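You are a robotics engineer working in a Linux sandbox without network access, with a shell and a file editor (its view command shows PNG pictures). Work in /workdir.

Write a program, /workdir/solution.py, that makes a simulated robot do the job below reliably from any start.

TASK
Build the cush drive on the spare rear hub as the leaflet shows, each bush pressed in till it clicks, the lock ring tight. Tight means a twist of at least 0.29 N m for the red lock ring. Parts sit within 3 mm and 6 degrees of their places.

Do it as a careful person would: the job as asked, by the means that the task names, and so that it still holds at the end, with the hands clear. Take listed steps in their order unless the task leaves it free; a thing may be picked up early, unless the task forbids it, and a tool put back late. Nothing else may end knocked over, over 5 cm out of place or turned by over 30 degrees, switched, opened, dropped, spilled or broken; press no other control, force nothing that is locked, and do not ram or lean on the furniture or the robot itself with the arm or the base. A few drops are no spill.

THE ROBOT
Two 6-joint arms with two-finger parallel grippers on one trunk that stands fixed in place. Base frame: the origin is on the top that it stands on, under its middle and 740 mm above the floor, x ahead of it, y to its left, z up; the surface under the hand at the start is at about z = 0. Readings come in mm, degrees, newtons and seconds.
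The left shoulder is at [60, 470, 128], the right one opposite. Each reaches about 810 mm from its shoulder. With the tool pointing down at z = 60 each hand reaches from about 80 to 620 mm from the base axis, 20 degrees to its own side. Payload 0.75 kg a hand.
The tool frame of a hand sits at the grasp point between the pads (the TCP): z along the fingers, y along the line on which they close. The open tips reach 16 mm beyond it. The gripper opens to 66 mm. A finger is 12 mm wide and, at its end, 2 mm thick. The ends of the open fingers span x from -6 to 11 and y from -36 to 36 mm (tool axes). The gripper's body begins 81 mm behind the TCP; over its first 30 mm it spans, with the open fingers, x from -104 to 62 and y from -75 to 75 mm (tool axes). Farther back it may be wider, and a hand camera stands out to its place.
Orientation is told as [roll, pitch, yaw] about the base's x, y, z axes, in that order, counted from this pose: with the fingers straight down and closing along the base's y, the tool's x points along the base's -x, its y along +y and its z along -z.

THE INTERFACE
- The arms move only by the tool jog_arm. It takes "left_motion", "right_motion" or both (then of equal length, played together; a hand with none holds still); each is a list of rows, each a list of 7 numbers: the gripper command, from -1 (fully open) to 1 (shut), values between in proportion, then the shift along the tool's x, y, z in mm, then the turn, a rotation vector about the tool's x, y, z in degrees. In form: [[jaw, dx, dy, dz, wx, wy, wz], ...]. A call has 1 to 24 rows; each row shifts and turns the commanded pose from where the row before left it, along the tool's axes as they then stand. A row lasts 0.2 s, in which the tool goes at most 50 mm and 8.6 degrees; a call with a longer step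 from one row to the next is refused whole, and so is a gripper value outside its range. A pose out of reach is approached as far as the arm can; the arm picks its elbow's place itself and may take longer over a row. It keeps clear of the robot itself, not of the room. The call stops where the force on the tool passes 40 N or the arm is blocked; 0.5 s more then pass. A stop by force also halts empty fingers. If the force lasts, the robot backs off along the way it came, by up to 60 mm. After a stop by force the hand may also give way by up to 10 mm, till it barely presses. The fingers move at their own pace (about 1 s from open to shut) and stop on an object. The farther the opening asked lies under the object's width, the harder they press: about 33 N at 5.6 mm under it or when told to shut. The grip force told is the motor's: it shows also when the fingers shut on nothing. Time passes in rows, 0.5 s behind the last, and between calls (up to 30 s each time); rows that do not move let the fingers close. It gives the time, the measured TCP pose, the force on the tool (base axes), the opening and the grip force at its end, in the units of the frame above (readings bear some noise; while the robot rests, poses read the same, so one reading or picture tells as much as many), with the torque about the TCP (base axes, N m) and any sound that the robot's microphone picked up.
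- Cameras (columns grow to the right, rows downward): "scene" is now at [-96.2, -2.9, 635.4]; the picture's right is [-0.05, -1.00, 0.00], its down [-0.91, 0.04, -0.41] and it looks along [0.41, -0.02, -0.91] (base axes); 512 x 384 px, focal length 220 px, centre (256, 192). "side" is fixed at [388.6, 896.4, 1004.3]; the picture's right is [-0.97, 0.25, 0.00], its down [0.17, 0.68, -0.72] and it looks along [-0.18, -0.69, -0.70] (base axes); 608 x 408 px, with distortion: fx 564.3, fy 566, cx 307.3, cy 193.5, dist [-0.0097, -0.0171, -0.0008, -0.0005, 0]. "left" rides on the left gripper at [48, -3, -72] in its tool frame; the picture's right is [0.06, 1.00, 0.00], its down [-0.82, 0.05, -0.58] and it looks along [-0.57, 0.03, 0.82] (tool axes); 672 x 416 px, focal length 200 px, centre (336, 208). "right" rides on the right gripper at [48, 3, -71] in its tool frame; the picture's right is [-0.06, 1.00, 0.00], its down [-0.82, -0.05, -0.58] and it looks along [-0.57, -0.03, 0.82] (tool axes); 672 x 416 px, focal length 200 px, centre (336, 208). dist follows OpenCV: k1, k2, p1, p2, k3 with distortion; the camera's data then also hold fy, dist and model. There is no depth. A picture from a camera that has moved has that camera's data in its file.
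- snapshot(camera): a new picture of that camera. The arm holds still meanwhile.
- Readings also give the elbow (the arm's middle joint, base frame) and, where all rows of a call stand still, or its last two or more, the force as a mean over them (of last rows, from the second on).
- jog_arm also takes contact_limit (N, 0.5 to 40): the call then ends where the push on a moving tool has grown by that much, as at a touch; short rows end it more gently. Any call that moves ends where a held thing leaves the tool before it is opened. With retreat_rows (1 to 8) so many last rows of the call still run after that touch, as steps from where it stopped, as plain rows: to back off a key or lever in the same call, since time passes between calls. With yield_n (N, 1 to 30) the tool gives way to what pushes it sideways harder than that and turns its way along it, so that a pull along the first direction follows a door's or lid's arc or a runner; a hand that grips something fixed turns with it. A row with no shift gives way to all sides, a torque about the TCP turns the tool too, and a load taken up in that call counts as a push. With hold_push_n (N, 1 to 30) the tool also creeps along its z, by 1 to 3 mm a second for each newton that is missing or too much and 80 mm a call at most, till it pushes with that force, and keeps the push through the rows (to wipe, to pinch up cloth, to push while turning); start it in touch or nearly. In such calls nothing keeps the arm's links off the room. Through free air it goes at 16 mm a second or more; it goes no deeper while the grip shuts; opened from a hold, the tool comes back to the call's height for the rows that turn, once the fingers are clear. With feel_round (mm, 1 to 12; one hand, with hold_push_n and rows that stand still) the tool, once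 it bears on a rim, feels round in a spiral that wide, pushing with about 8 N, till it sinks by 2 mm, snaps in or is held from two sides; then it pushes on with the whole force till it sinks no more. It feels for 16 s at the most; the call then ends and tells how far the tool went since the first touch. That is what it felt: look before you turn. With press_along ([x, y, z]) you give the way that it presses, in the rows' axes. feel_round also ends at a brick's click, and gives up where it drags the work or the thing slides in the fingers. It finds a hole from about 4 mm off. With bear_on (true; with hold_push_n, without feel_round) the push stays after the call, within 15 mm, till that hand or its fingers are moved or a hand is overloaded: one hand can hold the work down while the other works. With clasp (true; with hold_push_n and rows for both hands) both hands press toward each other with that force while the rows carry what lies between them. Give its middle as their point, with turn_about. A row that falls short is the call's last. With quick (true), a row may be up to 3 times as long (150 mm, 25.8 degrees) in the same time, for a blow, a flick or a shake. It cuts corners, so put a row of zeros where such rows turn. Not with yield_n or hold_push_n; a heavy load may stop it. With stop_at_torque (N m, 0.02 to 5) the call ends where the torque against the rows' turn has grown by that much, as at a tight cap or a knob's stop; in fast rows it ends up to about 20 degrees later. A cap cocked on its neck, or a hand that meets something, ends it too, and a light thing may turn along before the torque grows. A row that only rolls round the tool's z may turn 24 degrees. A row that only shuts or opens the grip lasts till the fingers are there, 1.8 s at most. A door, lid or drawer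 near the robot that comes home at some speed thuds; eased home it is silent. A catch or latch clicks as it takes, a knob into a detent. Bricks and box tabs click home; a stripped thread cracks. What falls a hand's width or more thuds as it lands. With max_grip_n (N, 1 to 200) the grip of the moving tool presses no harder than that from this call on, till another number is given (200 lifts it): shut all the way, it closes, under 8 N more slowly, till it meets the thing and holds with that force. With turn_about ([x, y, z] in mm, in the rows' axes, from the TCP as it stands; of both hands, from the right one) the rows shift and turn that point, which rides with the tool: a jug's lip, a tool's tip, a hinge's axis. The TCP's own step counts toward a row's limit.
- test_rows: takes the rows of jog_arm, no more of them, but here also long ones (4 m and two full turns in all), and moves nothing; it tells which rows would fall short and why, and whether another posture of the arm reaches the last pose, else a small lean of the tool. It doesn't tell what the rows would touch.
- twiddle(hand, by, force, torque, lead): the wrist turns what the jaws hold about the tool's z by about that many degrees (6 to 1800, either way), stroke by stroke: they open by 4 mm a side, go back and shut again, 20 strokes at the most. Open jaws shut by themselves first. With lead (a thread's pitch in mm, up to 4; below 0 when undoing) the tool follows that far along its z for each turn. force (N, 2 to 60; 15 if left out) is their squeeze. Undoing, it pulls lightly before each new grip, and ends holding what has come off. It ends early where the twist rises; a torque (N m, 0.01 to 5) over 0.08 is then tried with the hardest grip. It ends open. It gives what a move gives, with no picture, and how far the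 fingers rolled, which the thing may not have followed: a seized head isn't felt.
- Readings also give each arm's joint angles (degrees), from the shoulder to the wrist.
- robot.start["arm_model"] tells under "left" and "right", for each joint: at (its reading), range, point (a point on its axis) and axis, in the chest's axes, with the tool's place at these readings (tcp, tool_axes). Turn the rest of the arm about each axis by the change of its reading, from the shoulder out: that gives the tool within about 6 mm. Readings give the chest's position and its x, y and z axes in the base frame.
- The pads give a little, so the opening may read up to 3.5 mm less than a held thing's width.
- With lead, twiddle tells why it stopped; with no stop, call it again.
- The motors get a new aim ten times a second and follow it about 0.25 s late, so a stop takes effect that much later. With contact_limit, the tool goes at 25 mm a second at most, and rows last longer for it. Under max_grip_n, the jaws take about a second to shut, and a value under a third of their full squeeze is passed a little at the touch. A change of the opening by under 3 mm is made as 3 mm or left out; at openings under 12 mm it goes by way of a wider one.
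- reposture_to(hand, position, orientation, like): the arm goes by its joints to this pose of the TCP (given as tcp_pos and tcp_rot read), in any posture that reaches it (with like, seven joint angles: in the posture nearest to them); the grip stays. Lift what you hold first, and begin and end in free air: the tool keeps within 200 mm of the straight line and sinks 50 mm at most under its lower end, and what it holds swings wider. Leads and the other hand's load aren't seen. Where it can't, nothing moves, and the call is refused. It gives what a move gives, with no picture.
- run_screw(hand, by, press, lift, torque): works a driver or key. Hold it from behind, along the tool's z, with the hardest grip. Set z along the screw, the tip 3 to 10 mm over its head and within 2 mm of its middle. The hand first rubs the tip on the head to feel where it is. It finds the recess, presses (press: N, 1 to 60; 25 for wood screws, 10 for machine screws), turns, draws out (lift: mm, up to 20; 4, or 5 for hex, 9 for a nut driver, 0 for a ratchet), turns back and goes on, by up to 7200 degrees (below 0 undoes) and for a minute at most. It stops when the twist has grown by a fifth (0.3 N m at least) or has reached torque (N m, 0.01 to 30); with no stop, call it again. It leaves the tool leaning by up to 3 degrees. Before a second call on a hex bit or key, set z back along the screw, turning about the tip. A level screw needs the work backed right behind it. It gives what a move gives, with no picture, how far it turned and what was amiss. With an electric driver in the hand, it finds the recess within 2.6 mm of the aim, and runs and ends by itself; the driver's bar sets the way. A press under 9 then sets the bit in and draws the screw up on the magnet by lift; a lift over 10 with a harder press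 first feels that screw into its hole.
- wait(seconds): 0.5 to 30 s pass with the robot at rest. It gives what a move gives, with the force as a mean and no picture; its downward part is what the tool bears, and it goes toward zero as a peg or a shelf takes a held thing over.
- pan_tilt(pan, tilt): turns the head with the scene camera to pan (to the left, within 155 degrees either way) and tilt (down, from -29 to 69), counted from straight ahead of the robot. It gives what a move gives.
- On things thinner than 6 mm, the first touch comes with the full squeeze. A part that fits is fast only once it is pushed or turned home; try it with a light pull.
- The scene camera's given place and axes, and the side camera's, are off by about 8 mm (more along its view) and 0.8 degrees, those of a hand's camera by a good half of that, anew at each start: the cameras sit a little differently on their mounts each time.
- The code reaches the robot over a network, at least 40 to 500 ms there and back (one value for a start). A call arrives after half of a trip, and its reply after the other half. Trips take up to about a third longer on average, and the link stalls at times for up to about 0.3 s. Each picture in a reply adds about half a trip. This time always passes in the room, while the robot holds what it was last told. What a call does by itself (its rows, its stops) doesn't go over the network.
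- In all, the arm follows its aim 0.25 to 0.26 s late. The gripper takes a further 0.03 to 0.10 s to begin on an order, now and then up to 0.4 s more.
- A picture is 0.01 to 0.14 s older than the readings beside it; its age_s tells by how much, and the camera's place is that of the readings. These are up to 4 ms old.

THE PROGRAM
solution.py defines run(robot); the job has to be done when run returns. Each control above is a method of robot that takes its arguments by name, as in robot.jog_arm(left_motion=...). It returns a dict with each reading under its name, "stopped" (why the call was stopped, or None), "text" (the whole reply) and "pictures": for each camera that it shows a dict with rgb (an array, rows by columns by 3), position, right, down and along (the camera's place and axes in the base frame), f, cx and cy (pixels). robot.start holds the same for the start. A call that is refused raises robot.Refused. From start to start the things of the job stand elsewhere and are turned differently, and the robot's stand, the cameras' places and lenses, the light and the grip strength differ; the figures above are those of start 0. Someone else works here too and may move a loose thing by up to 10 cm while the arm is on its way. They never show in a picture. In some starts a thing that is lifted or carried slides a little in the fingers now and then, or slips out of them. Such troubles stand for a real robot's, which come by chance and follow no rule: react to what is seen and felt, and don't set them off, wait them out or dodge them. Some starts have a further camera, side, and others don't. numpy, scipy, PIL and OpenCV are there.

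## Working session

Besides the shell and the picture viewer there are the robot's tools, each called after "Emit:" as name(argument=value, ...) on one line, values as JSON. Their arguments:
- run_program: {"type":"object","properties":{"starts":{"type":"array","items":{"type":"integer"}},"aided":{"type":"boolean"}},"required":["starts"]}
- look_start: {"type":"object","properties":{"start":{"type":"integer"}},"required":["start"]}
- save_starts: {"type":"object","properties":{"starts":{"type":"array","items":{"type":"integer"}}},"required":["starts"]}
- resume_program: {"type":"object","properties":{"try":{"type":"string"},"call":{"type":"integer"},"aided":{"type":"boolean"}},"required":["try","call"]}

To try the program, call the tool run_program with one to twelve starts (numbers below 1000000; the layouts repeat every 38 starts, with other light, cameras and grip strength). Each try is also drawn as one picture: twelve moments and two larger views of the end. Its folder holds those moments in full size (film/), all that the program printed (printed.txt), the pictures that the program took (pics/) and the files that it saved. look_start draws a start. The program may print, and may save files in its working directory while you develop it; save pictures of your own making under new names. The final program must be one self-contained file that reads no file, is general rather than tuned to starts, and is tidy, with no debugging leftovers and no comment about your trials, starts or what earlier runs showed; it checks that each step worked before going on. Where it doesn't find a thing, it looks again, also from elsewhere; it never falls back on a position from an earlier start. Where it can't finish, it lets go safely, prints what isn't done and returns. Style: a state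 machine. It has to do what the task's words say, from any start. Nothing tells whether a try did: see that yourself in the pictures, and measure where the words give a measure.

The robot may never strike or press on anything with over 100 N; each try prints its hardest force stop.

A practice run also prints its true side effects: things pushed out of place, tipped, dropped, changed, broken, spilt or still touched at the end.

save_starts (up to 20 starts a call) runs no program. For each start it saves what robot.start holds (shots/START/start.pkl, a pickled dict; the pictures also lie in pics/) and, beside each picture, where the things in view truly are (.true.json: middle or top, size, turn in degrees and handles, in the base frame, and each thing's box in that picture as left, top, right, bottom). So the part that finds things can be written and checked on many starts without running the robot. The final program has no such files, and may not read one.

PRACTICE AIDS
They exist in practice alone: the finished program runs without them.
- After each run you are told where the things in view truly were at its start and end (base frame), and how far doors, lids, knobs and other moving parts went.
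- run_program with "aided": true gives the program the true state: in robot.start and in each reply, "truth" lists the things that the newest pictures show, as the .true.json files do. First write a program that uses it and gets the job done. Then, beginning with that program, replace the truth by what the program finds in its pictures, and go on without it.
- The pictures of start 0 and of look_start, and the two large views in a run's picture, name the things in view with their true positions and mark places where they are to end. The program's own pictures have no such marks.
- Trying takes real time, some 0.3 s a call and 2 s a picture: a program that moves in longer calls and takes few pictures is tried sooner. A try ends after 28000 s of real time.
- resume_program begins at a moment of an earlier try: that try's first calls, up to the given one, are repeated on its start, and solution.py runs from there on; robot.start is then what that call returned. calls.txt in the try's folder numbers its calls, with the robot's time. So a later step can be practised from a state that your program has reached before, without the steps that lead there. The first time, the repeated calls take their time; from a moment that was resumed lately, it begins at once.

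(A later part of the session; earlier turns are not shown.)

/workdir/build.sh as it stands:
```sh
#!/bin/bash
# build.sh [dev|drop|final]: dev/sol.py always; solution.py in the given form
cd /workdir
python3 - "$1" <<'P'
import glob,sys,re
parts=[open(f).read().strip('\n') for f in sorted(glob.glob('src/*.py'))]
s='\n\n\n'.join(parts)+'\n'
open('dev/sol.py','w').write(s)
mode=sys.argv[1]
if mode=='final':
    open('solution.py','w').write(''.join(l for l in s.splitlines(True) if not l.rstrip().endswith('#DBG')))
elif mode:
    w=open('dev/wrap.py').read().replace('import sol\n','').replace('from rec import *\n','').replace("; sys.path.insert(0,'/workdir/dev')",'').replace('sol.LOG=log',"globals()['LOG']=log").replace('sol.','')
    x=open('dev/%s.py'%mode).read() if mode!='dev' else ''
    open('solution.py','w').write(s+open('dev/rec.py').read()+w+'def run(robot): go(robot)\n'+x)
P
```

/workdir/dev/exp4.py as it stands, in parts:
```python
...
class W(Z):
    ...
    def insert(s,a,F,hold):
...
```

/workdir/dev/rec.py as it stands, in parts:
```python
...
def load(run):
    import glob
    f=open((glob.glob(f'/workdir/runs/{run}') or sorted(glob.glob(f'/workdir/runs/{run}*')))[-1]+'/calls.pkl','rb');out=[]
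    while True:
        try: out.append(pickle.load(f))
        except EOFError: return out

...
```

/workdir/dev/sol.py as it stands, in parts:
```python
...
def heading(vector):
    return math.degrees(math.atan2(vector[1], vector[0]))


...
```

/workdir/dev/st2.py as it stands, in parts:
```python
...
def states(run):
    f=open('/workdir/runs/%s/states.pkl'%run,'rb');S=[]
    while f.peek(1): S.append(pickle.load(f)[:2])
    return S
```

Emit:
run_program(starts=[28,29,30,31,32,33,34,35,36,37])

```text
start 28: the program ran to its end; ended at 665 s after 506 calls; force stops 0; side effects: none; picture: runs/053_start28/film.png
truly, at the start (base frame, mm): blue inner spacer middle [432.0, 18.0, 6.0], turned 177.0 degrees; five-pin drive flange middle [374.0, 230.0, 24.0], turned 82.0 degrees; quick-change sprocket middle [371.0, -268.0, 23.0], turned -72.0 degrees; black axle collar middle [24.0, -164.0, 10.0], turned -54.0 degrees; orange cush bush middle [174.0, 324.0, 14.0], turned 32.0 degrees; orange cush bush middle [446.0, 80.0, 14.0], turned -31.0 degrees; orange cush bush middle [364.0, 69.0, 14.0], turned 100.0 degrees; orange cush bush middle [83.0, -98.0, 14.0], turned -80.0 degrees; orange cush bush middle [412.0, -65.0, 14.0], turned 64.0 degrees; red lock ring middle [210.0, -325.0, 7.0], turned 60.0 degrees; black sprocket rest middle [371.0, -268.0, 10.0], turned -82.0 degrees; cush drive leaflet middle [633.0, 12.0, 133.0], turned -91.0 degrees
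truly, at the end (base frame, mm): blue inner spacer middle [432.0, 18.0, 6.0], turned 177.0 degrees; five-pin drive flange middle [374.0, 230.0, 24.0], turned 82.0 degrees; quick-change sprocket middle [371.0, -268.0, 23.0], turned -72.0 degrees; black axle collar middle [24.0, -164.0, 10.0], turned -54.0 degrees; orange cush bush middle [250.0, -2.0, 76.0], turned 48.0 degrees; orange cush bush middle [302.0, 13.0, 76.0], turned -73.0 degrees; orange cush bush middle [332.0, -32.0, 76.0], turned 72.0 degrees; orange cush bush middle [247.0, -56.0, 76.0], turned -108.0 degrees; orange cush bush middle [298.0, -75.0, 76.0], turned 156.0 degrees; red lock ring middle [210.0, -325.0, 7.0], turned 60.0 degrees; black sprocket rest middle [371.0, -268.0, 10.0], turned -82.0 degrees; steel drip pan middle [461.0, -518.0, 10.0], turned -92.0 degrees; steel drip pan middle [500.0, 441.0, 10.0], turned -92.0 degrees; awning hub grease tin middle [515.0, -525.0, 34.0], turned -92.0 degrees; awning contact spray can middle [635.0, -525.0, 107.0], turned -92.0 degrees; awning chain lube can middle [675.0, 434.0, 107.0], turned -92.0 degrees
Stopped: the blue spacer cannot be gripped where it lies. Not done: blue spacer, drive flange, sprocket, red lock ring, black collar, tightening the lock ring.

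start 29: the program ran to its end; ended at 526 s after 435 calls; force stops 0; side effects: none; picture: runs/053_start29/film.png
truly, at the start (base frame, mm): blue inner spacer middle [150.0, 166.0, 6.0], turned 22.0 degrees; five-pin drive flange middle [426.0, 240.0, 24.0], turned 88.0 degrees; quick-change sprocket middle [358.0, -326.0, 23.0], turned -93.0 degrees; black axle collar middle [201.0, -281.0, 10.0], turned 100.0 degrees; orange cush bush middle [348.0, 142.0, 14.0], turned 112.0 degrees; orange cush bush middle [237.0, 119.0, 14.0], turned 154.0 degrees; orange cush bush middle [293.0, 275.0, 14.0], turned -18.0 degrees; orange cush bush middle [38.0, 248.0, 14.0], turned -25.0 degrees; orange cush bush middle [133.0, 50.0, 14.0], turned 69.0 degrees; red lock ring middle [172.0, -178.0, 7.0], turned 141.0 degrees; cush drive leaflet middle [614.0, -104.0, 133.0], turned -97.0 degrees; black sprocket rest middle [358.0, -326.0, 10.0], turned -103.0 degrees; steel drip pan middle [514.0, 421.0, 10.0], turned -96.0 degrees
truly, at the end (base frame, mm): blue inner spacer middle [269.0, -35.0, 84.0], turned 17.0 degrees; five-pin drive flange middle [265.0, -33.0, 97.0], turned 47.0 degrees; quick-change sprocket middle [269.0, -35.0, 101.0], turned -25.0 degrees; black axle collar middle [268.0, -35.0, 130.0], turned 108.0 degrees; orange cush bush middle [228.0, -58.0, 76.0], turned 157.0 degrees; orange cush bush middle [278.0, -81.0, 76.0], turned 151.0 degrees; orange cush bush middle [234.0, -5.0, 76.0], turned -43.0 degrees; orange cush bush middle [287.0, 6.0, 76.0], turned -79.0 degrees; orange cush bush middle [314.0, -40.0, 76.0], turned 136.0 degrees; red lock ring middle [268.0, -36.0, 111.0], turned 131.0 degrees; black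 sprocket rest middle [358.0, -326.0, 10.0], turned -103.0 degrees; steel drip pan middle [411.0, -534.0, 10.0], turned -96.0 degrees; awning hub grease tin middle [465.0, -545.0, 34.0], turned -96.0 degrees; steel drip pan middle [514.0, 421.0, 10.0], turned -96.0 degrees; awning contact spray can middle [585.0, -553.0, 107.0], turned -96.0 degrees; awning chain lube can middle [688.0, 402.0, 107.0], turned -96.0 degrees
The cush drive is built.

start 30: the program ran to its end; ended at 637 s after 465 calls; force stops 0; side effects: none; picture: runs/053_start30/film.png
truly, at the start (base frame, mm): blue inner spacer middle [68.0, 160.0, 6.0], turned 95.0 degrees; five-pin drive flange middle [439.0, 319.0, 24.0], turned -54.0 degrees; quick-change sprocket middle [339.0, -250.0, 23.0], turned -99.0 degrees; black axle collar middle [157.0, -102.0, 10.0], turned -115.0 degrees; orange cush bush middle [152.0, 131.0, 14.0], turned -145.0 degrees; orange cush bush middle [96.0, -55.0, 14.0], turned 72.0 degrees; orange cush bush middle [250.0, 286.0, 14.0], turned 169.0 degrees; orange cush bush middle [95.0, -118.0, 14.0], turned -165.0 degrees; orange cush bush middle [266.0, 363.0, 14.0], turned 3.0 degrees; red lock ring middle [335.0, -119.0, 7.0], turned 63.0 degrees; steel drip pan middle [427.0, 499.0, 10.0], turned -85.0 degrees; black sprocket rest middle [339.0, -250.0, 10.0], turned -109.0 degrees; steel drip pan middle [515.0, -456.0, 10.0], turned -85.0 degrees; awning hub grease tin middle [571.0, -456.0, 34.0], turned -85.0 degrees; awning chain lube can middle [601.0, 516.0, 107.0], turned -85.0 degrees; cush drive leaflet middle [579.0, 20.0, 133.0], turned -90.0 degrees
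truly, at the end (base frame, mm): blue inner spacer middle [277.0, 4.0, 84.0], turned 70.0 degrees; five-pin drive flange middle [278.0, 8.0, 97.0], turned -13.0 degrees; quick-change sprocket middle [277.0, 3.0, 101.0], turned 130.0 degrees; black axle collar middle [277.0, 4.0, 130.0], turned -108.0 degrees; orange cush bush middle [242.0, -27.0, 76.0], turned -42.0 degrees; orange cush bush middle [323.0, 8.0, 76.0], turned -5.0 degrees; orange cush bush middle [287.0, 48.0, 76.0], turned 114.0 degrees; orange cush bush middle [295.0, -39.0, 76.0], turned -149.0 degrees; orange cush bush middle [237.0, 27.0, 76.0], turned -25.0 degrees; red lock ring middle [277.0, 3.0, 111.0], turned 18.0 degrees; steel drip pan middle [427.0, 499.0, 10.0], turned -85.0 degrees; black sprocket rest middle [339.0, -250.0, 10.0], turned -109.0 degrees; steel drip pan middle [515.0, -456.0, 10.0], turned -85.0 degrees; awning chain lube can middle [601.0, 516.0, 107.0], turned -85.0 degrees; awning hub grease tin middle [571.0, -456.0, 34.0], turned -85.0 degrees; awning contact spray can middle [690.0, -440.0, 107.0], turned -85.0 degrees
The cush drive is built.

start 31: the program ran to its end; ended at 819 s after 595 calls; force stops 1, the hardest at 47 N; side effects: none; picture: runs/053_start31/film.png
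truly, at the start (base frame, mm): blue inner spacer middle [481.0, 263.0, 6.0], turned -97.0 degrees; five-pin drive flange middle [403.0, 154.0, 24.0], turned -168.0 degrees; quick-change sprocket middle [329.0, -241.0, 23.0], turned -88.0 degrees; black axle collar middle [147.0, -61.0, 10.0], turned 73.0 degrees; orange cush bush middle [294.0, 130.0, 14.0], turned -51.0 degrees; orange cush bush middle [266.0, 186.0, 14.0], turned -58.0 degrees; orange cush bush middle [395.0, 49.0, 14.0], turned 61.0 degrees; orange cush bush middle [154.0, 46.0, 14.0], turned 14.0 degrees; orange cush bush middle [106.0, 174.0, 14.0], turned 147.0 degrees; red lock ring middle [453.0, -25.0, 7.0], turned 75.0 degrees; black sprocket rest middle [329.0, -241.0, 10.0], turned -98.0 degrees; cush drive leaflet middle [635.0, -48.0, 133.0], turned -82.0 degrees; steel drip pan middle [452.0, 429.0, 10.0], turned -86.0 degrees
truly, at the end (base frame, mm): blue inner spacer middle [290.0, -63.0, 84.0], turned -139.0 degrees; five-pin drive flange middle [291.0, -67.0, 97.0], turned -158.0 degrees; quick-change sprocket middle [290.0, -62.0, 101.0], turned -86.0 degrees; black axle collar middle [147.0, -61.0, 10.0], turned 73.0 degrees; orange cush bush middle [254.0, -92.0, 76.0], turned -61.0 degrees; orange cush bush middle [251.0, -38.0, 76.0], turned -68.0 degrees; orange cush bush middle [307.0, -106.0, 76.0], turned -91.0 degrees; orange cush bush middle [336.0, -60.0, 76.0], turned -93.0 degrees; orange cush bush middle [301.0, -18.0, 76.0], turned 134.0 degrees; red lock ring middle [453.0, -25.0, 7.0], turned 75.0 degrees; steel drip pan middle [452.0, 429.0, 10.0], turned -86.0 degrees; black sprocket rest middle [329.0, -241.0, 10.0], turned -98.0 degrees; steel drip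 pan middle [517.0, -528.0, 10.0], turned -86.0 degrees; awning chain lube can middle [626.0, 441.0, 107.0], turned -86.0 degrees; awning hub grease tin middle [572.0, -530.0, 34.0], turned -86.0 degrees; awning contact spray can middle [692.0, -516.0, 107.0], turned -86.0 degrees
Stopped: the red lock ring cannot be gripped where it lies. Not done: red lock ring, black collar, tightening the lock ring.

start 32: the program ran to its end; ended at 710 s after 441 calls; force stops 0; side effects: none; picture: runs/053_start32/film.png
truly, at the start (base frame, mm): blue inner spacer middle [264.0, 95.0, 6.0], turned 156.0 degrees; five-pin drive flange middle [384.0, 103.0, 24.0], turned 49.0 degrees; quick-change sprocket middle [374.0, -232.0, 23.0], turned -61.0 degrees; black axle collar middle [184.0, -260.0, 10.0], turned 56.0 degrees; orange cush bush middle [254.0, 156.0, 14.0], turned -8.0 degrees; orange cush bush middle [443.0, -47.0, 14.0], turned 44.0 degrees; orange cush bush middle [127.0, 163.0, 14.0], turned -6.0 degrees; orange cush bush middle [93.0, -40.0, 14.0], turned -41.0 degrees; orange cush bush middle [132.0, -113.0, 14.0], turned 82.0 degrees; red lock ring middle [139.0, -185.0, 7.0], turned 86.0 degrees; black sprocket rest middle [374.0, -232.0, 10.0], turned -71.0 degrees; cush drive leaflet middle [620.0, -107.0, 133.0], turned -85.0 degrees; steel drip pan middle [433.0, 422.0, 10.0], turned -86.0 degrees
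truly, at the end (base frame, mm): blue inner spacer middle [272.0, -71.0, 84.0], turned 175.0 degrees; five-pin drive flange middle [268.0, -68.0, 97.0], turned 57.0 degrees; quick-change sprocket middle [272.0, -70.0, 101.0], turned 57.0 degrees; black axle collar middle [271.0, -71.0, 130.0], turned 60.0 degrees; orange cush bush middle [233.0, -46.0, 76.0], turned 8.0 degrees; orange cush bush middle [289.0, -113.0, 76.0], turned 71.0 degrees; orange cush bush middle [283.0, -26.0, 76.0], turned -18.0 degrees; orange cush bush middle [318.0, -68.0, 76.0], turned 108.0 degrees; orange cush bush middle [237.0, -100.0, 76.0], turned 47.0 degrees; red lock ring middle [272.0, -71.0, 111.0], turned 80.0 degrees; steel drip pan middle [433.0, 422.0, 10.0], turned -86.0 degrees; black sprocket rest middle [374.0, -232.0, 10.0], turned -71.0 degrees; steel drip pan middle [499.0, -536.0, 10.0], turned -86.0 degrees; awning chain lube can middle [608.0, 434.0, 107.0], turned -86.0 degrees; awning hub grease tin middle [555.0, -537.0, 34.0], turned -86.0 degrees; awning contact spray can middle [674.0, -524.0, 107.0], turned -86.0 degrees
The cush drive is built.

start 33: the program ran to its end; ended at 735 s after 486 calls; force stops 0; side effects: none; picture: runs/053_start33/film.png
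truly, at the start (base frame, mm): blue inner spacer middle [346.0, 131.0, 6.0], turned -107.0 degrees; five-pin drive flange middle [196.0, 246.0, 24.0], turned 176.0 degrees; quick-change sprocket middle [328.0, -197.0, 23.0], turned -94.0 degrees; black axle collar middle [170.0, -211.0, 10.0], turned 74.0 degrees; orange cush bush middle [469.0, 59.0, 14.0], turned -152.0 degrees; orange cush bush middle [194.0, 152.0, 14.0], turned -31.0 degrees; orange cush bush middle [476.0, 225.0, 14.0], turned -108.0 degrees; orange cush bush middle [494.0, -2.0, 14.0], turned 166.0 degrees; orange cush bush middle [181.0, 341.0, 14.0], turned 9.0 degrees; red lock ring middle [144.0, -113.0, 7.0], turned -25.0 degrees; black sprocket rest middle [328.0, -197.0, 10.0], turned -104.0 degrees; cush drive leaflet middle [637.0, 6.0, 133.0], turned -92.0 degrees
truly, at the end (base frame, mm): blue inner spacer middle [288.0, -4.0, 84.0], turned 141.0 degrees; five-pin drive flange middle [289.0, -8.0, 97.0], turned -166.0 degrees; quick-change sprocket middle [287.0, -4.0, 101.0], turned -165.0 degrees; black axle collar middle [288.0, -4.0, 130.0], turned 95.0 degrees; orange cush bush middle [299.0, -49.0, 76.0], turned 174.0 degrees; orange cush bush middle [249.0, -29.0, 76.0], turned 60.0 degrees; orange cush bush middle [304.0, 39.0, 76.0], turned -158.0 degrees; orange cush bush middle [334.0, -7.0, 76.0], turned 109.0 degrees; orange cush bush middle [252.0, 25.0, 76.0], turned 13.0 degrees; red lock ring middle [288.0, -4.0, 111.0], turned -141.0 degrees; steel drip pan middle [455.0, -494.0, 10.0], turned -93.0 degrees; awning hub grease tin middle [510.0, -502.0, 34.0], turned -93.0 degrees; black sprocket rest middle [328.0, -197.0, 10.0], turned -103.0 degrees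; steel drip pan middle [509.0, 464.0, 10.0], turned -93.0 degrees; awning contact spray can middle [630.0, -504.0, 107.0], turned -93.0 degrees; awning chain lube can middle [684.0, 454.0, 107.0], turned -93.0 degrees
The cush drive is built.

start 34: the program ran to its end; ended at 676 s after 457 calls; force stops 0; side effects: none; picture: runs/053_start34/film.png
truly, at the start (base frame, mm): blue inner spacer middle [399.0, -86.0, 6.0], turned -169.0 degrees; five-pin drive flange middle [423.0, 97.0, 24.0], turned 111.0 degrees; quick-change sprocket middle [352.0, -346.0, 23.0], turned -77.0 degrees; black axle collar middle [164.0, -58.0, 10.0], turned -179.0 degrees; orange cush bush middle [202.0, 226.0, 14.0], turned 152.0 degrees; orange cush bush middle [274.0, 62.0, 14.0], turned 164.0 degrees; orange cush bush middle [96.0, -69.0, 14.0], turned -48.0 degrees; orange cush bush middle [127.0, -163.0, 14.0], turned -42.0 degrees; orange cush bush middle [197.0, 103.0, 14.0], turned -93.0 degrees; red lock ring middle [148.0, -281.0, 7.0], turned -4.0 degrees; black sprocket rest middle [352.0, -346.0, 10.0], turned -87.0 degrees; cush drive leaflet middle [623.0, -74.0, 133.0], turned -91.0 degrees
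truly, at the end (base frame, mm): blue inner spacer middle [286.0, -90.0, 84.0], turned 11.0 degrees; five-pin drive flange middle [283.0, -87.0, 97.0], turned 53.0 degrees; quick-change sprocket middle [287.0, -90.0, 101.0], turned -19.0 degrees; black axle collar middle [287.0, -90.0, 130.0], turned -119.0 degrees; orange cush bush middle [250.0, -63.0, 76.0], turned 139.0 degrees; orange cush bush middle [301.0, -46.0, 76.0], turned 16.0 degrees; orange cush bush middle [333.0, -90.0, 76.0], turned 7.0 degrees; orange cush bush middle [249.0, -117.0, 76.0], turned -64.0 degrees; orange cush bush middle [301.0, -134.0, 76.0], turned -84.0 degrees; red lock ring middle [287.0, -90.0, 111.0], turned -41.0 degrees; black sprocket rest middle [352.0, -346.0, 10.0], turned -87.0 degrees; steel drip pan middle [486.0, 388.0, 10.0], turned -91.0 degrees; steel drip pan middle [477.0, -572.0, 10.0], turned -91.0 degrees; awning hub grease tin middle [532.0, -577.0, 34.0], turned -91.0 degrees; awning chain lube can middle [661.0, 386.0, 107.0], turned -91.0 degrees; awning contact spray can middle [652.0, -574.0, 107.0], turned -91.0 degrees
The cush drive is built.

start 35: the program ran to its end; ended at 843 s after 487 calls; force stops 0; side effects: none; picture: runs/053_start35/film.png
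truly, at the start (base frame, mm): blue inner spacer middle [202.0, 213.0, 6.0], turned 32.0 degrees; five-pin drive flange middle [326.0, 259.0, 24.0], turned -53.0 degrees; quick-change sprocket middle [364.0, -252.0, 23.0], turned -87.0 degrees; black axle collar middle [218.0, -320.0, 10.0], turned 126.0 degrees; orange cush bush middle [75.0, 127.0, 14.0], turned 71.0 degrees; orange cush bush middle [116.0, 274.0, 14.0], turned 78.0 degrees; orange cush bush middle [270.0, 142.0, 14.0], turned 97.0 degrees; orange cush bush middle [90.0, 4.0, 14.0], turned -49.0 degrees; orange cush bush middle [444.0, 24.0, 14.0], turned 95.0 degrees; red lock ring middle [202.0, -185.0, 7.0], turned 41.0 degrees; black sprocket rest middle [364.0, -252.0, 10.0], turned -97.0 degrees; cush drive leaflet middle [587.0, 43.0, 133.0], turned -87.0 degrees; steel drip pan middle [409.0, 483.0, 10.0], turned -86.0 degrees
truly, at the end (base frame, mm): blue inner spacer middle [249.0, -9.0, 84.0], turned 6.0 degrees; five-pin drive flange middle [246.0, -12.0, 97.0], turned 129.0 degrees; quick-change sprocket middle [249.0, -9.0, 101.0], turned 57.0 degrees; black axle collar middle [249.0, -9.0, 130.0], turned 144.0 degrees; orange cush bush middle [295.0, -6.0, 76.0], turned 1.0 degrees; orange cush bush middle [210.0, 15.0, 76.0], turned 111.0 degrees; orange cush bush middle [260.0, 35.0, 76.0], turned 67.0 degrees; orange cush bush middle [266.0, -52.0, 76.0], turned 15.0 degrees; orange cush bush middle [214.0, -39.0, 76.0], turned -24.0 degrees; red lock ring middle [249.0, -9.0, 111.0], turned 173.0 degrees; steel drip pan middle [409.0, 483.0, 10.0], turned -86.0 degrees; black sprocket rest middle [364.0, -252.0, 10.0], turned -97.0 degrees; steel drip pan middle [478.0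, -474.0, 10.0], turned -86.0 degrees; awning hub grease tin middle [533.0, -475.0, 34.0], turned -86.0 degrees; awning chain lube can middle [584.0, 496.0, 107.0], turned -86.0 degrees; awning contact spray can middle [652.0, -462.0, 107.0], turned -86.0 degrees
The cush drive is built.

start 36: the program ran to its end; ended at 835 s after 530 calls; force stops 0; side effects: none; picture: runs/053_start36/film.png
truly, at the start (base frame, mm): blue inner spacer middle [430.0, -48.0, 6.0], turned -82.0 degrees; five-pin drive flange middle [448.0, 163.0, 24.0], turned -21.0 degrees; quick-change sprocket middle [358.0, -261.0, 23.0], turned -105.0 degrees; black axle collar middle [186.0, -179.0, 10.0], turned 46.0 degrees; orange cush bush middle [247.0, 194.0, 14.0], turned 9.0 degrees; orange cush bush middle [423.0, 300.0, 14.0], turned 99.0 degrees; orange cush bush middle [179.0, 261.0, 14.0], turned -110.0 degrees; orange cush bush middle [298.0, 285.0, 14.0], turned 178.0 degrees; orange cush bush middle [428.0, 21.0, 14.0], turned 77.0 degrees; red lock ring middle [444.0, -124.0, 7.0], turned 162.0 degrees; black sprocket rest middle [358.0, -261.0, 10.0], turned -115.0 degrees; cush drive leaflet middle [615.0, -82.0, 133.0], turned -96.0 degrees
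truly, at the end (base frame, mm): blue inner spacer middle [280.0, -26.0, 84.0], turned -43.0 degrees; five-pin drive flange middle [282.0, -22.0, 97.0], turned -25.0 degrees; quick-change sprocket middle [280.0, -26.0, 101.0], turned -24.0 degrees; black axle collar middle [280.0, -25.0, 130.0], turned 47.0 degrees; orange cush bush middle [326.0, -31.0, 76.0], turned -117.0 degrees; orange cush bush middle [246.0, 5.0, 76.0], turned 42.0 degrees; orange cush bush middle [240.0, -49.0, 76.0], turned -38.0 degrees; orange cush bush middle [299.0, 16.0, 76.0], turned 139.0 degrees; orange cush bush middle [290.0, -71.0, 76.0], turned 80.0 degrees; red lock ring middle [280.0, -26.0, 111.0], turned 107.0 degrees; black sprocket rest middle [358.0, -261.0, 10.0], turned -115.0 degrees; steel drip pan middle [423.0, -524.0, 10.0], turned -96.0 degrees; awning hub grease tin middle [477.0, -534.0, 34.0], turned -96.0 degrees; steel drip pan middle [525.0, 431.0, 10.0], turned -96.0 degrees; awning contact spray can middle [597.0, -542.0, 107.0], turned -96.0 degrees; awning chain lube can middle [699.0, 412.0, 107.0], turned -96.0 degrees
The cush drive is built.

start 37: the program ran to its end; ended at 595 s after 471 calls; force stops 0; side effects: none; picture: runs/053_start37/film.png
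truly, at the start (base frame, mm): blue inner spacer middle [222.0, 124.0, 6.0], turned 159.0 degrees; five-pin drive flange middle [505.0, 130.0, 24.0], turned 103.0 degrees; quick-change sprocket middle [339.0, -284.0, 23.0], turned -85.0 degrees; black axle collar middle [84.0, -263.0, 10.0], turned 169.0 degrees; orange cush bush middle [148.0, -143.0, 14.0], turned 86.0 degrees; orange cush bush middle [427.0, -89.0, 14.0], turned -123.0 degrees; orange cush bush middle [94.0, 47.0, 14.0], turned 39.0 degrees; orange cush bush middle [439.0, 16.0, 14.0], turned 100.0 degrees; orange cush bush middle [190.0, 204.0, 14.0], turned -93.0 degrees; red lock ring middle [139.0, -24.0, 7.0], turned 12.0 degrees; black sprocket rest middle [339.0, -284.0, 10.0], turned -95.0 degrees; cush drive leaflet middle [627.0, -189.0, 133.0], turned -91.0 degrees
truly, at the end (base frame, mm): blue inner spacer middle [276.0, -83.0, 84.0], turned 145.0 degrees; five-pin drive flange middle [272.0, -81.0, 97.0], turned 55.0 degrees; quick-change sprocket middle [276.0, -83.0, 101.0], turned -89.0 degrees; black axle collar middle [276.0, -83.0, 130.0], turned 155.0 degrees; orange cush bush middle [239.0, -111.0, 76.0], turned 76.0 degrees; orange cush bush middle [291.0, -127.0, 76.0], turned -64.0 degrees; orange cush bush middle [322.0, -82.0, 76.0], turned 144.0 degrees; orange cush bush middle [289.0, -39.0, 76.0], turned 78.0 degrees; orange cush bush middle [238.0, -57.0, 76.0], turned -88.0 degrees; red lock ring middle [276.0, -83.0, 111.0], turned 81.0 degrees; black sprocket rest middle [339.0, -284.0, 10.0], turned -95.0 degrees; steel drip pan middle [460.0, 401.0, 10.0], turned -89.0 degrees; steel drip pan middle [481.0, -559.0, 10.0], turned -89.0 degrees; awning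 hub grease tin middle [536.0, -563.0, 34.0], turned -89.0 degrees; awning chain lube can middle [635.0, 405.0, 107.0], turned -89.0 degrees; awning contact spray can middle [656.0, -555.0, 107.0], turned -89.0 degrees
The cush drive is built.
```

View /workdir/runs/053_start28/film.png

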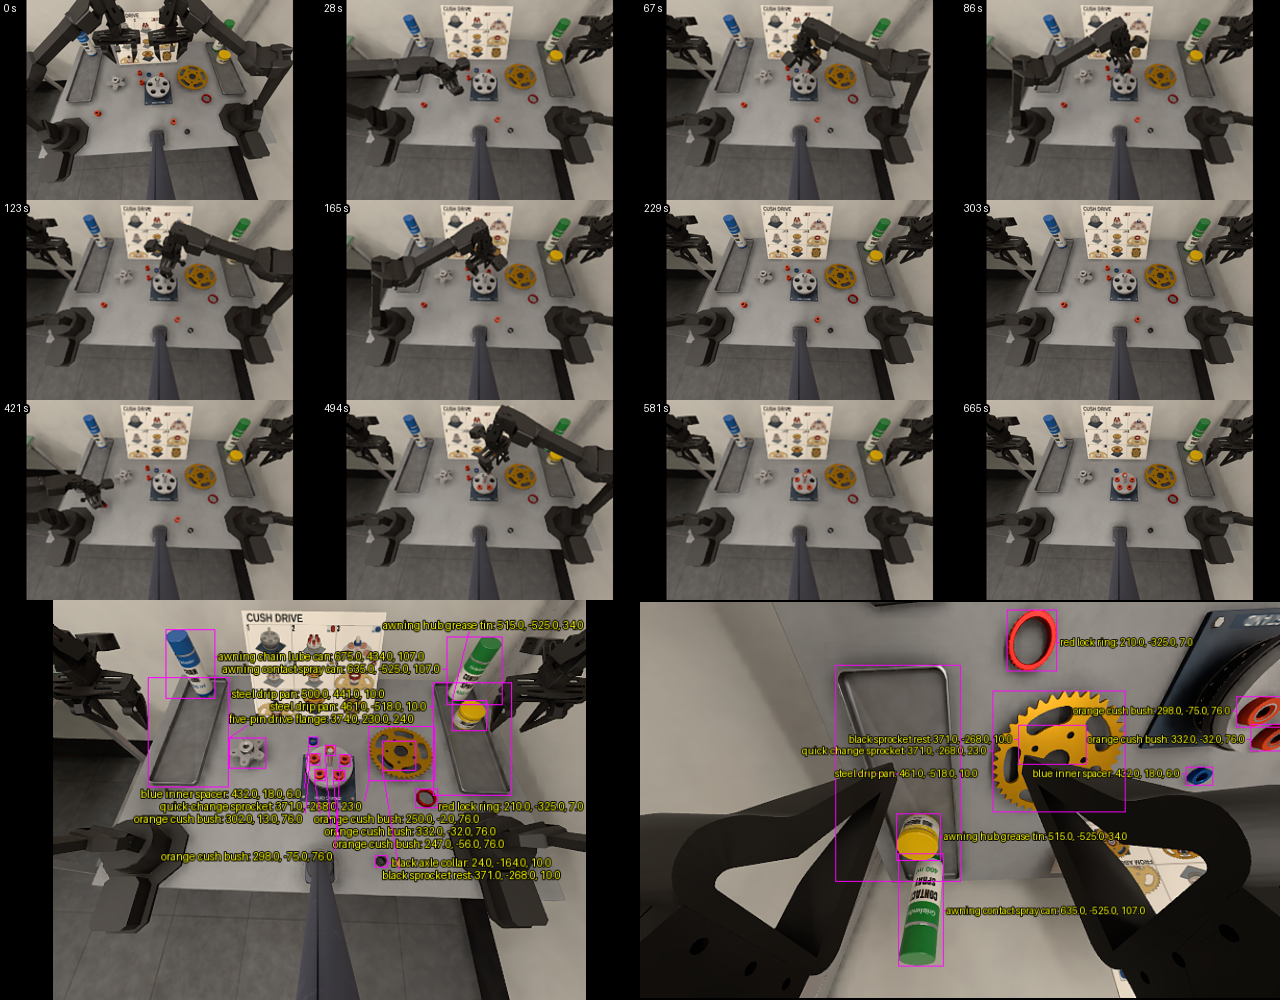

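```bash
cd /workdir && cp solution.py dev/final_053.py && ./build.sh dev && tail -5 runs/053_start28/calls.txt; grep -v "jog_arm$\|snapshot$" runs/053_start31/calls.txt runs/053_start28/calls.txt | head
```

```text
502 657.4 s jog_arm
503 657.4 s snapshot
504 660.0 s jog_arm
505 663.8 s jog_arm
506 664.5 s jog_arm
runs/053_start31/calls.txt:3 7.1 s pan_tilt
runs/053_start28/calls.txt:3 7.2 s pan_tilt
runs/053_start28/calls.txt:60 81.0 s pan_tilt
runs/053_start28/calls.txt:117 154.9 s pan_tilt
runs/053_start28/calls.txt:174 228.9 s pan_tilt
runs/053_start28/calls.txt:231 302.9 s pan_tilt
runs/053_start28/calls.txt:260 339.2 s pan_tilt
```

Emit:
run_program(starts=[28,31])

```text
start 28: the program ran to its end; ended at 644 s after 521 calls; force stops 0; side effects: none; picture: runs/054_start28/film.png
truly, at the start (base frame, mm): blue inner spacer middle [432.0, 18.0, 6.0], turned 177.0 degrees; five-pin drive flange middle [374.0, 230.0, 24.0], turned 82.0 degrees; quick-change sprocket middle [371.0, -268.0, 23.0], turned -72.0 degrees; black axle collar middle [24.0, -164.0, 10.0], turned -54.0 degrees; orange cush bush middle [174.0, 324.0, 14.0], turned 32.0 degrees; orange cush bush middle [446.0, 80.0, 14.0], turned -31.0 degrees; orange cush bush middle [364.0, 69.0, 14.0], turned 100.0 degrees; orange cush bush middle [83.0, -98.0, 14.0], turned -80.0 degrees; orange cush bush middle [412.0, -65.0, 14.0], turned 64.0 degrees; red lock ring middle [210.0, -325.0, 7.0], turned 60.0 degrees; black sprocket rest middle [371.0, -268.0, 10.0], turned -82.0 degrees; cush drive leaflet middle [633.0, 12.0, 133.0], turned -91.0 degrees
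truly, at the end (base frame, mm): blue inner spacer middle [286.0, -31.0, 84.0], turned -146.0 degrees; five-pin drive flange middle [282.0, -28.0, 97.0], turned 51.0 degrees; quick-change sprocket middle [286.0, -30.0, 101.0], turned -21.0 degrees; black axle collar middle [286.0, -31.0, 130.0], turned -55.0 degrees; orange cush bush middle [250.0, -2.0, 76.0], turned 13.0 degrees; orange cush bush middle [302.0, 13.0, 76.0], turned -93.0 degrees; orange cush bush middle [332.0, -32.0, 76.0], turned 77.0 degrees; orange cush bush middle [247.0, -56.0, 76.0], turned -110.0 degrees; orange cush bush middle [298.0, -75.0, 76.0], turned 144.0 degrees; red lock ring middle [286.0, -30.0, 111.0], turned 67.0 degrees; black sprocket rest middle [371.0, -268.0, 10.0], turned -82.0 degrees; steel drip pan middle [461.0, -518.0, 10.0], turned -92.0 degrees; steel drip pan middle [500.0, 441.0, 10.0], turned -92.0 degrees; awning hub grease tin middle [515.0, -525.0, 34.0], turned -92.0 degrees; awning contact spray can middle [635.0, -525.0, 107.0], turned -92.0 degrees; awning chain lube can middle [675.0, 434.0, 107.0], turned -92.0 degrees
The cush drive is built.

start 31: the program ran to its end; ended at 607 s after 461 calls; force stops 0; side effects: none; picture: runs/054_start31/film.png
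truly, at the start (base frame, mm): blue inner spacer middle [481.0, 263.0, 6.0], turned -97.0 degrees; five-pin drive flange middle [403.0, 154.0, 24.0], turned -168.0 degrees; quick-change sprocket middle [329.0, -241.0, 23.0], turned -88.0 degrees; black axle collar middle [147.0, -61.0, 10.0], turned 73.0 degrees; orange cush bush middle [294.0, 130.0, 14.0], turned -51.0 degrees; orange cush bush middle [266.0, 186.0, 14.0], turned -58.0 degrees; orange cush bush middle [395.0, 49.0, 14.0], turned 61.0 degrees; orange cush bush middle [154.0, 46.0, 14.0], turned 14.0 degrees; orange cush bush middle [106.0, 174.0, 14.0], turned 147.0 degrees; red lock ring middle [453.0, -25.0, 7.0], turned 75.0 degrees; black sprocket rest middle [329.0, -241.0, 10.0], turned -98.0 degrees; cush drive leaflet middle [635.0, -48.0, 133.0], turned -82.0 degrees; steel drip pan middle [452.0, 429.0, 10.0], turned -86.0 degrees
truly, at the end (base frame, mm): blue inner spacer middle [290.0, -63.0, 84.0], turned -138.0 degrees; five-pin drive flange middle [292.0, -67.0, 97.0], turned -158.0 degrees; quick-change sprocket middle [290.0, -63.0, 101.0], turned -86.0 degrees; black axle collar middle [147.0, -61.0, 10.0], turned 73.0 degrees; orange cush bush middle [254.0, -92.0, 76.0], turned -60.0 degrees; orange cush bush middle [251.0, -38.0, 76.0], turned -69.0 degrees; orange cush bush middle [307.0, -106.0, 76.0], turned -89.0 degrees; orange cush bush middle [336.0, -60.0, 76.0], turned 102.0 degrees; orange cush bush middle [301.0, -18.0, 76.0], turned 116.0 degrees; red lock ring middle [453.0, -25.0, 7.0], turned 75.0 degrees; steel drip pan middle [452.0, 429.0, 10.0], turned -86.0 degrees; black sprocket rest middle [329.0, -241.0, 10.0], turned -98.0 degrees; steel drip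 pan middle [517.0, -528.0, 10.0], turned -86.0 degrees; awning chain lube can middle [626.0, 441.0, 107.0], turned -86.0 degrees; awning hub grease tin middle [572.0, -530.0, 34.0], turned -86.0 degrees; awning contact spray can middle [692.0, -516.0, 107.0], turned -86.0 degrees
Stopped: the red lock ring cannot be gripped where it lies. Not done: red lock ring, black collar, tightening the lock ring.
```

```bash
cd /workdir && ./lg 054_start28 | grep "cal \|plan\|== find\|== make" | cut -c1-200; echo; ./lg 054_start31 | grep "cal \|plan\|== find\|== make" | cut -c1-200; ./lg 054_start31 | tail -22 | cut -c1-170; python3 - <<'E'
import pickle,sys,numpy as np
sys.path.insert(0,'/workdir/dev')
from sol import *
np.set_printoptions(suppress=True,precision=1)
for r in('054_start28','054_start31'):
    f=open('/workdir/runs/%s/states.pkl'%r,'rb');S=[]
    while f.peek(1): S.append(pickle.load(f))
    d=S[-1][2]['d'];print(r,d['hub'][:3,3],heading(d['hub'][:,0]),'leaf',d['leaflet'][:3,3],heading(d['leaflet'][:,0]))
E
```

```text
[0] == find_hub 0 t=0
[28] cal left 6 3.2751979639450677 [-0. 0. -0.13 -0.05 0.5 0. 0.23 -0.28 1.04 1.74 1.08 2.5 2.81 5.53 0.02 0.05 -0.]
[55] cal right 6 6.7089762035726235 [-0.53 -2.7 0.91 -0.26 -0.07 1.59 0.37 -0.1 -2.02 -1.36 -2.72 -1.22 0.77 -0.61 -0.31 -0.02 -0.06]
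[55] plan orange bush [165.62 325.96 0.] cost 6.8 ('left', 0)
[74] plan orange bush [221.82 294.97 0.] cost 6.6 ('left', 0)
[104] plan orange bush [77.8 -100.59 0.] cost 6.6 ('right', 0)
[140] plan orange bush [440.95 82.6 0.] cost 6.9 ('left', 0)
[194] plan orange bush [359.23 68.29 0.] cost 22.0 ('left', 18)
[245] plan orange bush [406.07 -46.41 0.] cost 10.4 ('right', 0)
[298] plan blue spacer [426.04 19.02 0.] cost 13.7 ('left', 10)
[340] plan drive flange [373.91 232.24 0.] cost 7.2 ('left', 10)
[379] plan sprocket [369.36 -269.51 20.] cost 10.5 ('right', 0)
[416] plan red lock ring [207.55 -327.42 0.] cost 3.2 ('right', 0)
[482] plan black collar [17.3 -166.31 0.] cost 6.4 ('right', 0)

[0] == find_hub 0 t=0
[28] cal left 6 2.1999325365938445 [-0. -0. 0.67 0. -0.22 -0. -0.12 0.33 2.32 0.82 2.55 2.88 -2.9 -1.84 -0.25 -0.21 -0.15]
[55] cal right 6 2.2481940362419497 [-0.47 0.1 -1.29 0.01 0.01 1.11 -0.01 0.22 -2.86 -0.3 -1.82 -8.99 0.57 5.67 -0.08 -0.27 -0.22]
[55] plan orange bush [263.1 181.49 0.] cost 9.5 ('left', 0)
[89] plan orange bush [105.81 166.01 0.] cost 9.7 ('left', 0)
[127] plan orange bush [132.75 194.84 0.] cost 9.7 ('left', 0)
[177] plan orange bush [289.55 129.31 0.] cost 20.6 ('right', 18)
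[254] plan orange bush [383.1 58.06 0.] cost 17.7 ('right', 18)
[300] plan orange bush [151.29 46.81 0.] cost 8.9 ('right', 0)
[347] plan blue spacer [473.53 264.35 0.] cost 16.7 ('left', 18)
[380] plan drive flange [400.33 156.61 0.] cost 11.9 ('left', 18)
[414] plan sprocket [325.83 -243.42 20.] cost 10.4 ('right', 0)
[449] plan red lock ring [447.07 -33.44 0.] cost 11.8 ('right', 0)
[454] plan red lock ring [450.58 -26.47 -0.17] cost inf None
[454] plan red lock ring [450.58 -26.47 -0.17] aside cost inf None
[454] == make_room 8 t=591
[458] plan red lock ring [450.46 -26.07 -1.38] cost inf None
[458] plan red lock ring [450.46 -26.07 -1.38] aside cost inf None
[458] == make_room 8 t=599
[447] == inspect 7 t=581
[448] mv z174.5 [0.53 0.47 -0.69] [-8.4 -9.4 -5.6] w66.0
[449] sits sprocket [1.03 0.21 0.19] lean 2.2 share 0.56 67
[449] == choose 8 t=582
[449] plan red lock ring [447.07 -33.44 0.] cost 11.8 ('right', 0)
[449] == locate 8 t=582
[453] mv z79.1 [0.39 1.6 1.15] [-11.5 -11.5 -3.4] w66.0
[454] found [450.58 -26.47 -0.17] [3.5 6.97 -0.17] share 0.84 66
[454] map rin(451,-26) col(149,-63)
[454] == grasp 8 t=591
[454] == choose 8 t=591
[454] plan red lock ring [450.58 -26.47 -0.17] cost inf None
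[454] plan red lock ring [450.58 -26.47 -0.17] aside cost inf None
[454] == make_room 8 t=591
[454] == examine 8 t=591
[457] mv z96.3 [-0.72 -0.37 0.85] [-8. -8.2 -1.3] w66.0
[458] tumbled [450.46 -26.07 -1.38] lean 0 share 0.76 63
[458] map rin(450,-26) col(149,-63)
[458] plan red lock ring [450.46 -26.07 -1.38] cost inf None
[458] plan red lock ring [450.46 -26.07 -1.38] aside cost inf None
[458] == make_room 8 t=599
[461] mv z248.9 [-1.12 0.06 -1.07] [1.4 0.4 -2.4] w66.0
054_start28 [282.5 -30.2  77. ] -1.717892319062978 leaf [535.5  17.8   0. ] -1.717892319062978
054_start31 [287.4 -64.4  77. ] 4.259693528009952 leaf [537.4 -58.4   0. ] 8.259693528009953
```

```bash
cd /workdir && grep -h "\] cal " runs/0{29,35,46,48,49,52,54}*/log.txt | awk '{printf "%.1f(%s) ",$5,$4}' | tr ' ' '\n' | sort -n | tail -25 | tr '\n' ' '; ls runs/053_start28/pics/*.png | sed 's/.*\///' | tr '\n' ' '; cat runs/053_start28/pics/0[1-2]?_left.json | head -c 700; cat dev/vw.py | head -40
```

```text
2.9(6) 3.0(6) 3.0(6) 3.1(6) 3.2(6) 3.2(6) 3.2(6) 3.2(6) 3.2(6) 3.3(6) 3.3(6) 3.4(6) 3.6(6) 3.6(6) 3.7(6) 3.7(6) 3.7(6) 4.1(6) 4.1(6) 4.2(6) 4.8(6) 4.9(6) 6.0(6) 6.0(6) 6.7(6) 000_left.png 000_right.png 000_scene.png 000_side.png 005_scene.png 010_left.png 015_left.png 019_left.png 025_left.png 029_left.png 034_left.png 043_right.png 047_right.png 052_right.png 057_right.png 062_right.png 066_right.png 074_scene.png 079_left.png 084_left.png 088_left.png 094_left.png 098_left.png 103_left.png 111_right.png 116_right.png 121_right.png 126_right.png 130_right.png 135_right.png 142_scene.png 146_left.png 151_left.png 155_left.png 160_left.png 164_left.png 169_left.png 177_right.png 181_right.png 185_right.png 190_right.png 194_right.png 199_right.png 205_scene.png 209_left.png 213_left.png 218_left.png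 222_left.png 226_left.png 231_left.png 239_right.png 243_right.png 247_right.png 252_right.png 256_right.png 260_right.png 267_scene.png 271_left.png 275_left.png 279_left.png 284_left.png 288_left.png 292_left.png 297_scene.png 301_left.png 305_left.png 309_left.png 314_left.png 318_left.png 322_left.png 330_right.png 334_right.png 338_right.png 342_right.png 347_right.png 351_right.png 359_left.png 363_left.png 369_left.png 373_left.png 387_left.png 394_right.png 397_right.png 403_right.png 408_right.png 421_right.png 429_left.png 435_left.png 441_left.png 445_left.png 459_left.png 463_left.png 467_left.png 473_left.png 477_left.png 490_left.png 498_right.png 501_right.png 507_right.png 513_right.png 527_right.png 546_left.png 550_left.png {"position": [261.1, 34.1, 273.7], "right": [0.8775, 0.4795, 0.0035], "down": [0.39, -0.7178, 0.5767], "along": [0.2791, -0.5047, -0.8169], "f": 200.0, "cx": 336.0, "cy": 208.0, "age_s": 0.132}{"position": [296.6, 21.3, 273.0], "right": [0.7509, -0.6598, 0.0297], "down": [-0.5547, -0.6055, 0.5706], "along": [-0.3585, -0.445, -0.8207], "f": 200.0, "cx": 336.0, "cy": 208.0, "age_s": 0.121}{"position": [310.9, -31.6, 282.0], "right": [-0.3578, -0.9338, 0.0043], "down": [-0.7873, 0.3042, 0.5364], "along": [-0.5023, 0.1885, -0.8439], "f": 200.0, "cx": 336.0, "cy": 208.0, "age_s": 0.128}{"position": [179.6, 156.9, 189.0], "right": [0.8682, 0.4961, -0.0103], "down": [0.2771, -0.4677, 0.8393], "alonimport sys,glob,os; sys.path.insert(0,'/workdir/dev')
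from sol import *
from rec import *
class L_: pass
def views_of(run):
    C=load(run);link=L_();link.reply=C[0][2]
    arms={s:Arm(link,s) for s in ('left','right')}
    cal=[c for c in C if c[0]=='cal'][-1]
    for s in arms: arms[s].errors=cal[1][s]
    d=sorted(glob.glob(f'/workdir/runs/{run}*'))[-1]
    out={};last=C[0][2];n=0
    for name,kw,r in C[1:]:
        if name=='cal': continue
        n+=1
        if name=='snapshot':
            s=kw['camera']
            if s not in arms: out[n]=View(r['pictures'][s]);out[n].side=s;out[n].truth=r.get('truth');continue
            a=arms[s];link.reply=last;link.picture=lambda c:r['pictures'][c]
            v=a.look();v.w=last[s+'_gripper_width'];v.side=s;v.truth=r.get('truth');v.arm=a;out[n]=v
        elif 'left_tcp_pos' in r: last=r
    return out,cal[2],C
def draw(v,items,centre=None,half=90,sc=4,gamma=.7):
    """items: (frame,edges,colour)"""
    im=(255*(v.rgb/255.)**gamma).astype(np.uint8)
    c=np.round(v.project(centre)).astype(int);x0=int(np.clip(c[0]-half,0,im.shape[1]-2*half));y0=int(np.clip(c[1]-half,0,im.shape[0]-2*half))
    im=cv2.resize(im[y0:y0+2*half,x0:x0+2*half],None,fx=sc,fy=sc,interpolation=cv2.INTER_CUBIC)
    for T,e,col in items:
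        px=v.project(apply(T,e.points if hasattr(e,'points') else e));ok=v.shows(px)
        for p,k in zip(px,ok):
            q=(p-[x0,y0]+.5)*sc-.5
            if k: cv2.circle(im,(int(round(q[0])),int(round(q[1]))),1,col,-1)
    return cv2.rotate(im,cv2.ROTATE_180) if v.side in('left','right') else im
def show(ims,cols,out='/workdir/pics/m.png'):
    h=max(i.shape[0] for i in ims);w=max(i.shape[1] for i in ims);rows=-(-len(ims)//cols)
    M=np.zeros((rows*h,cols*w,3),np.uint8)
    for k,i in enumerate(ims):
        r,c=divmod(k,cols);M[r*h:r*h+i.shape[0],c*w:c*w+i.shape[1]]=i
    cv2.imwrite(out,M[...,::-1])
def rect(v,c,z,half,step,g=10):
    im=v.from_above(v.rgb,(c[0]-half,c[1]-half),(c[0]+half,c[1]+half),z,step).copy()
```

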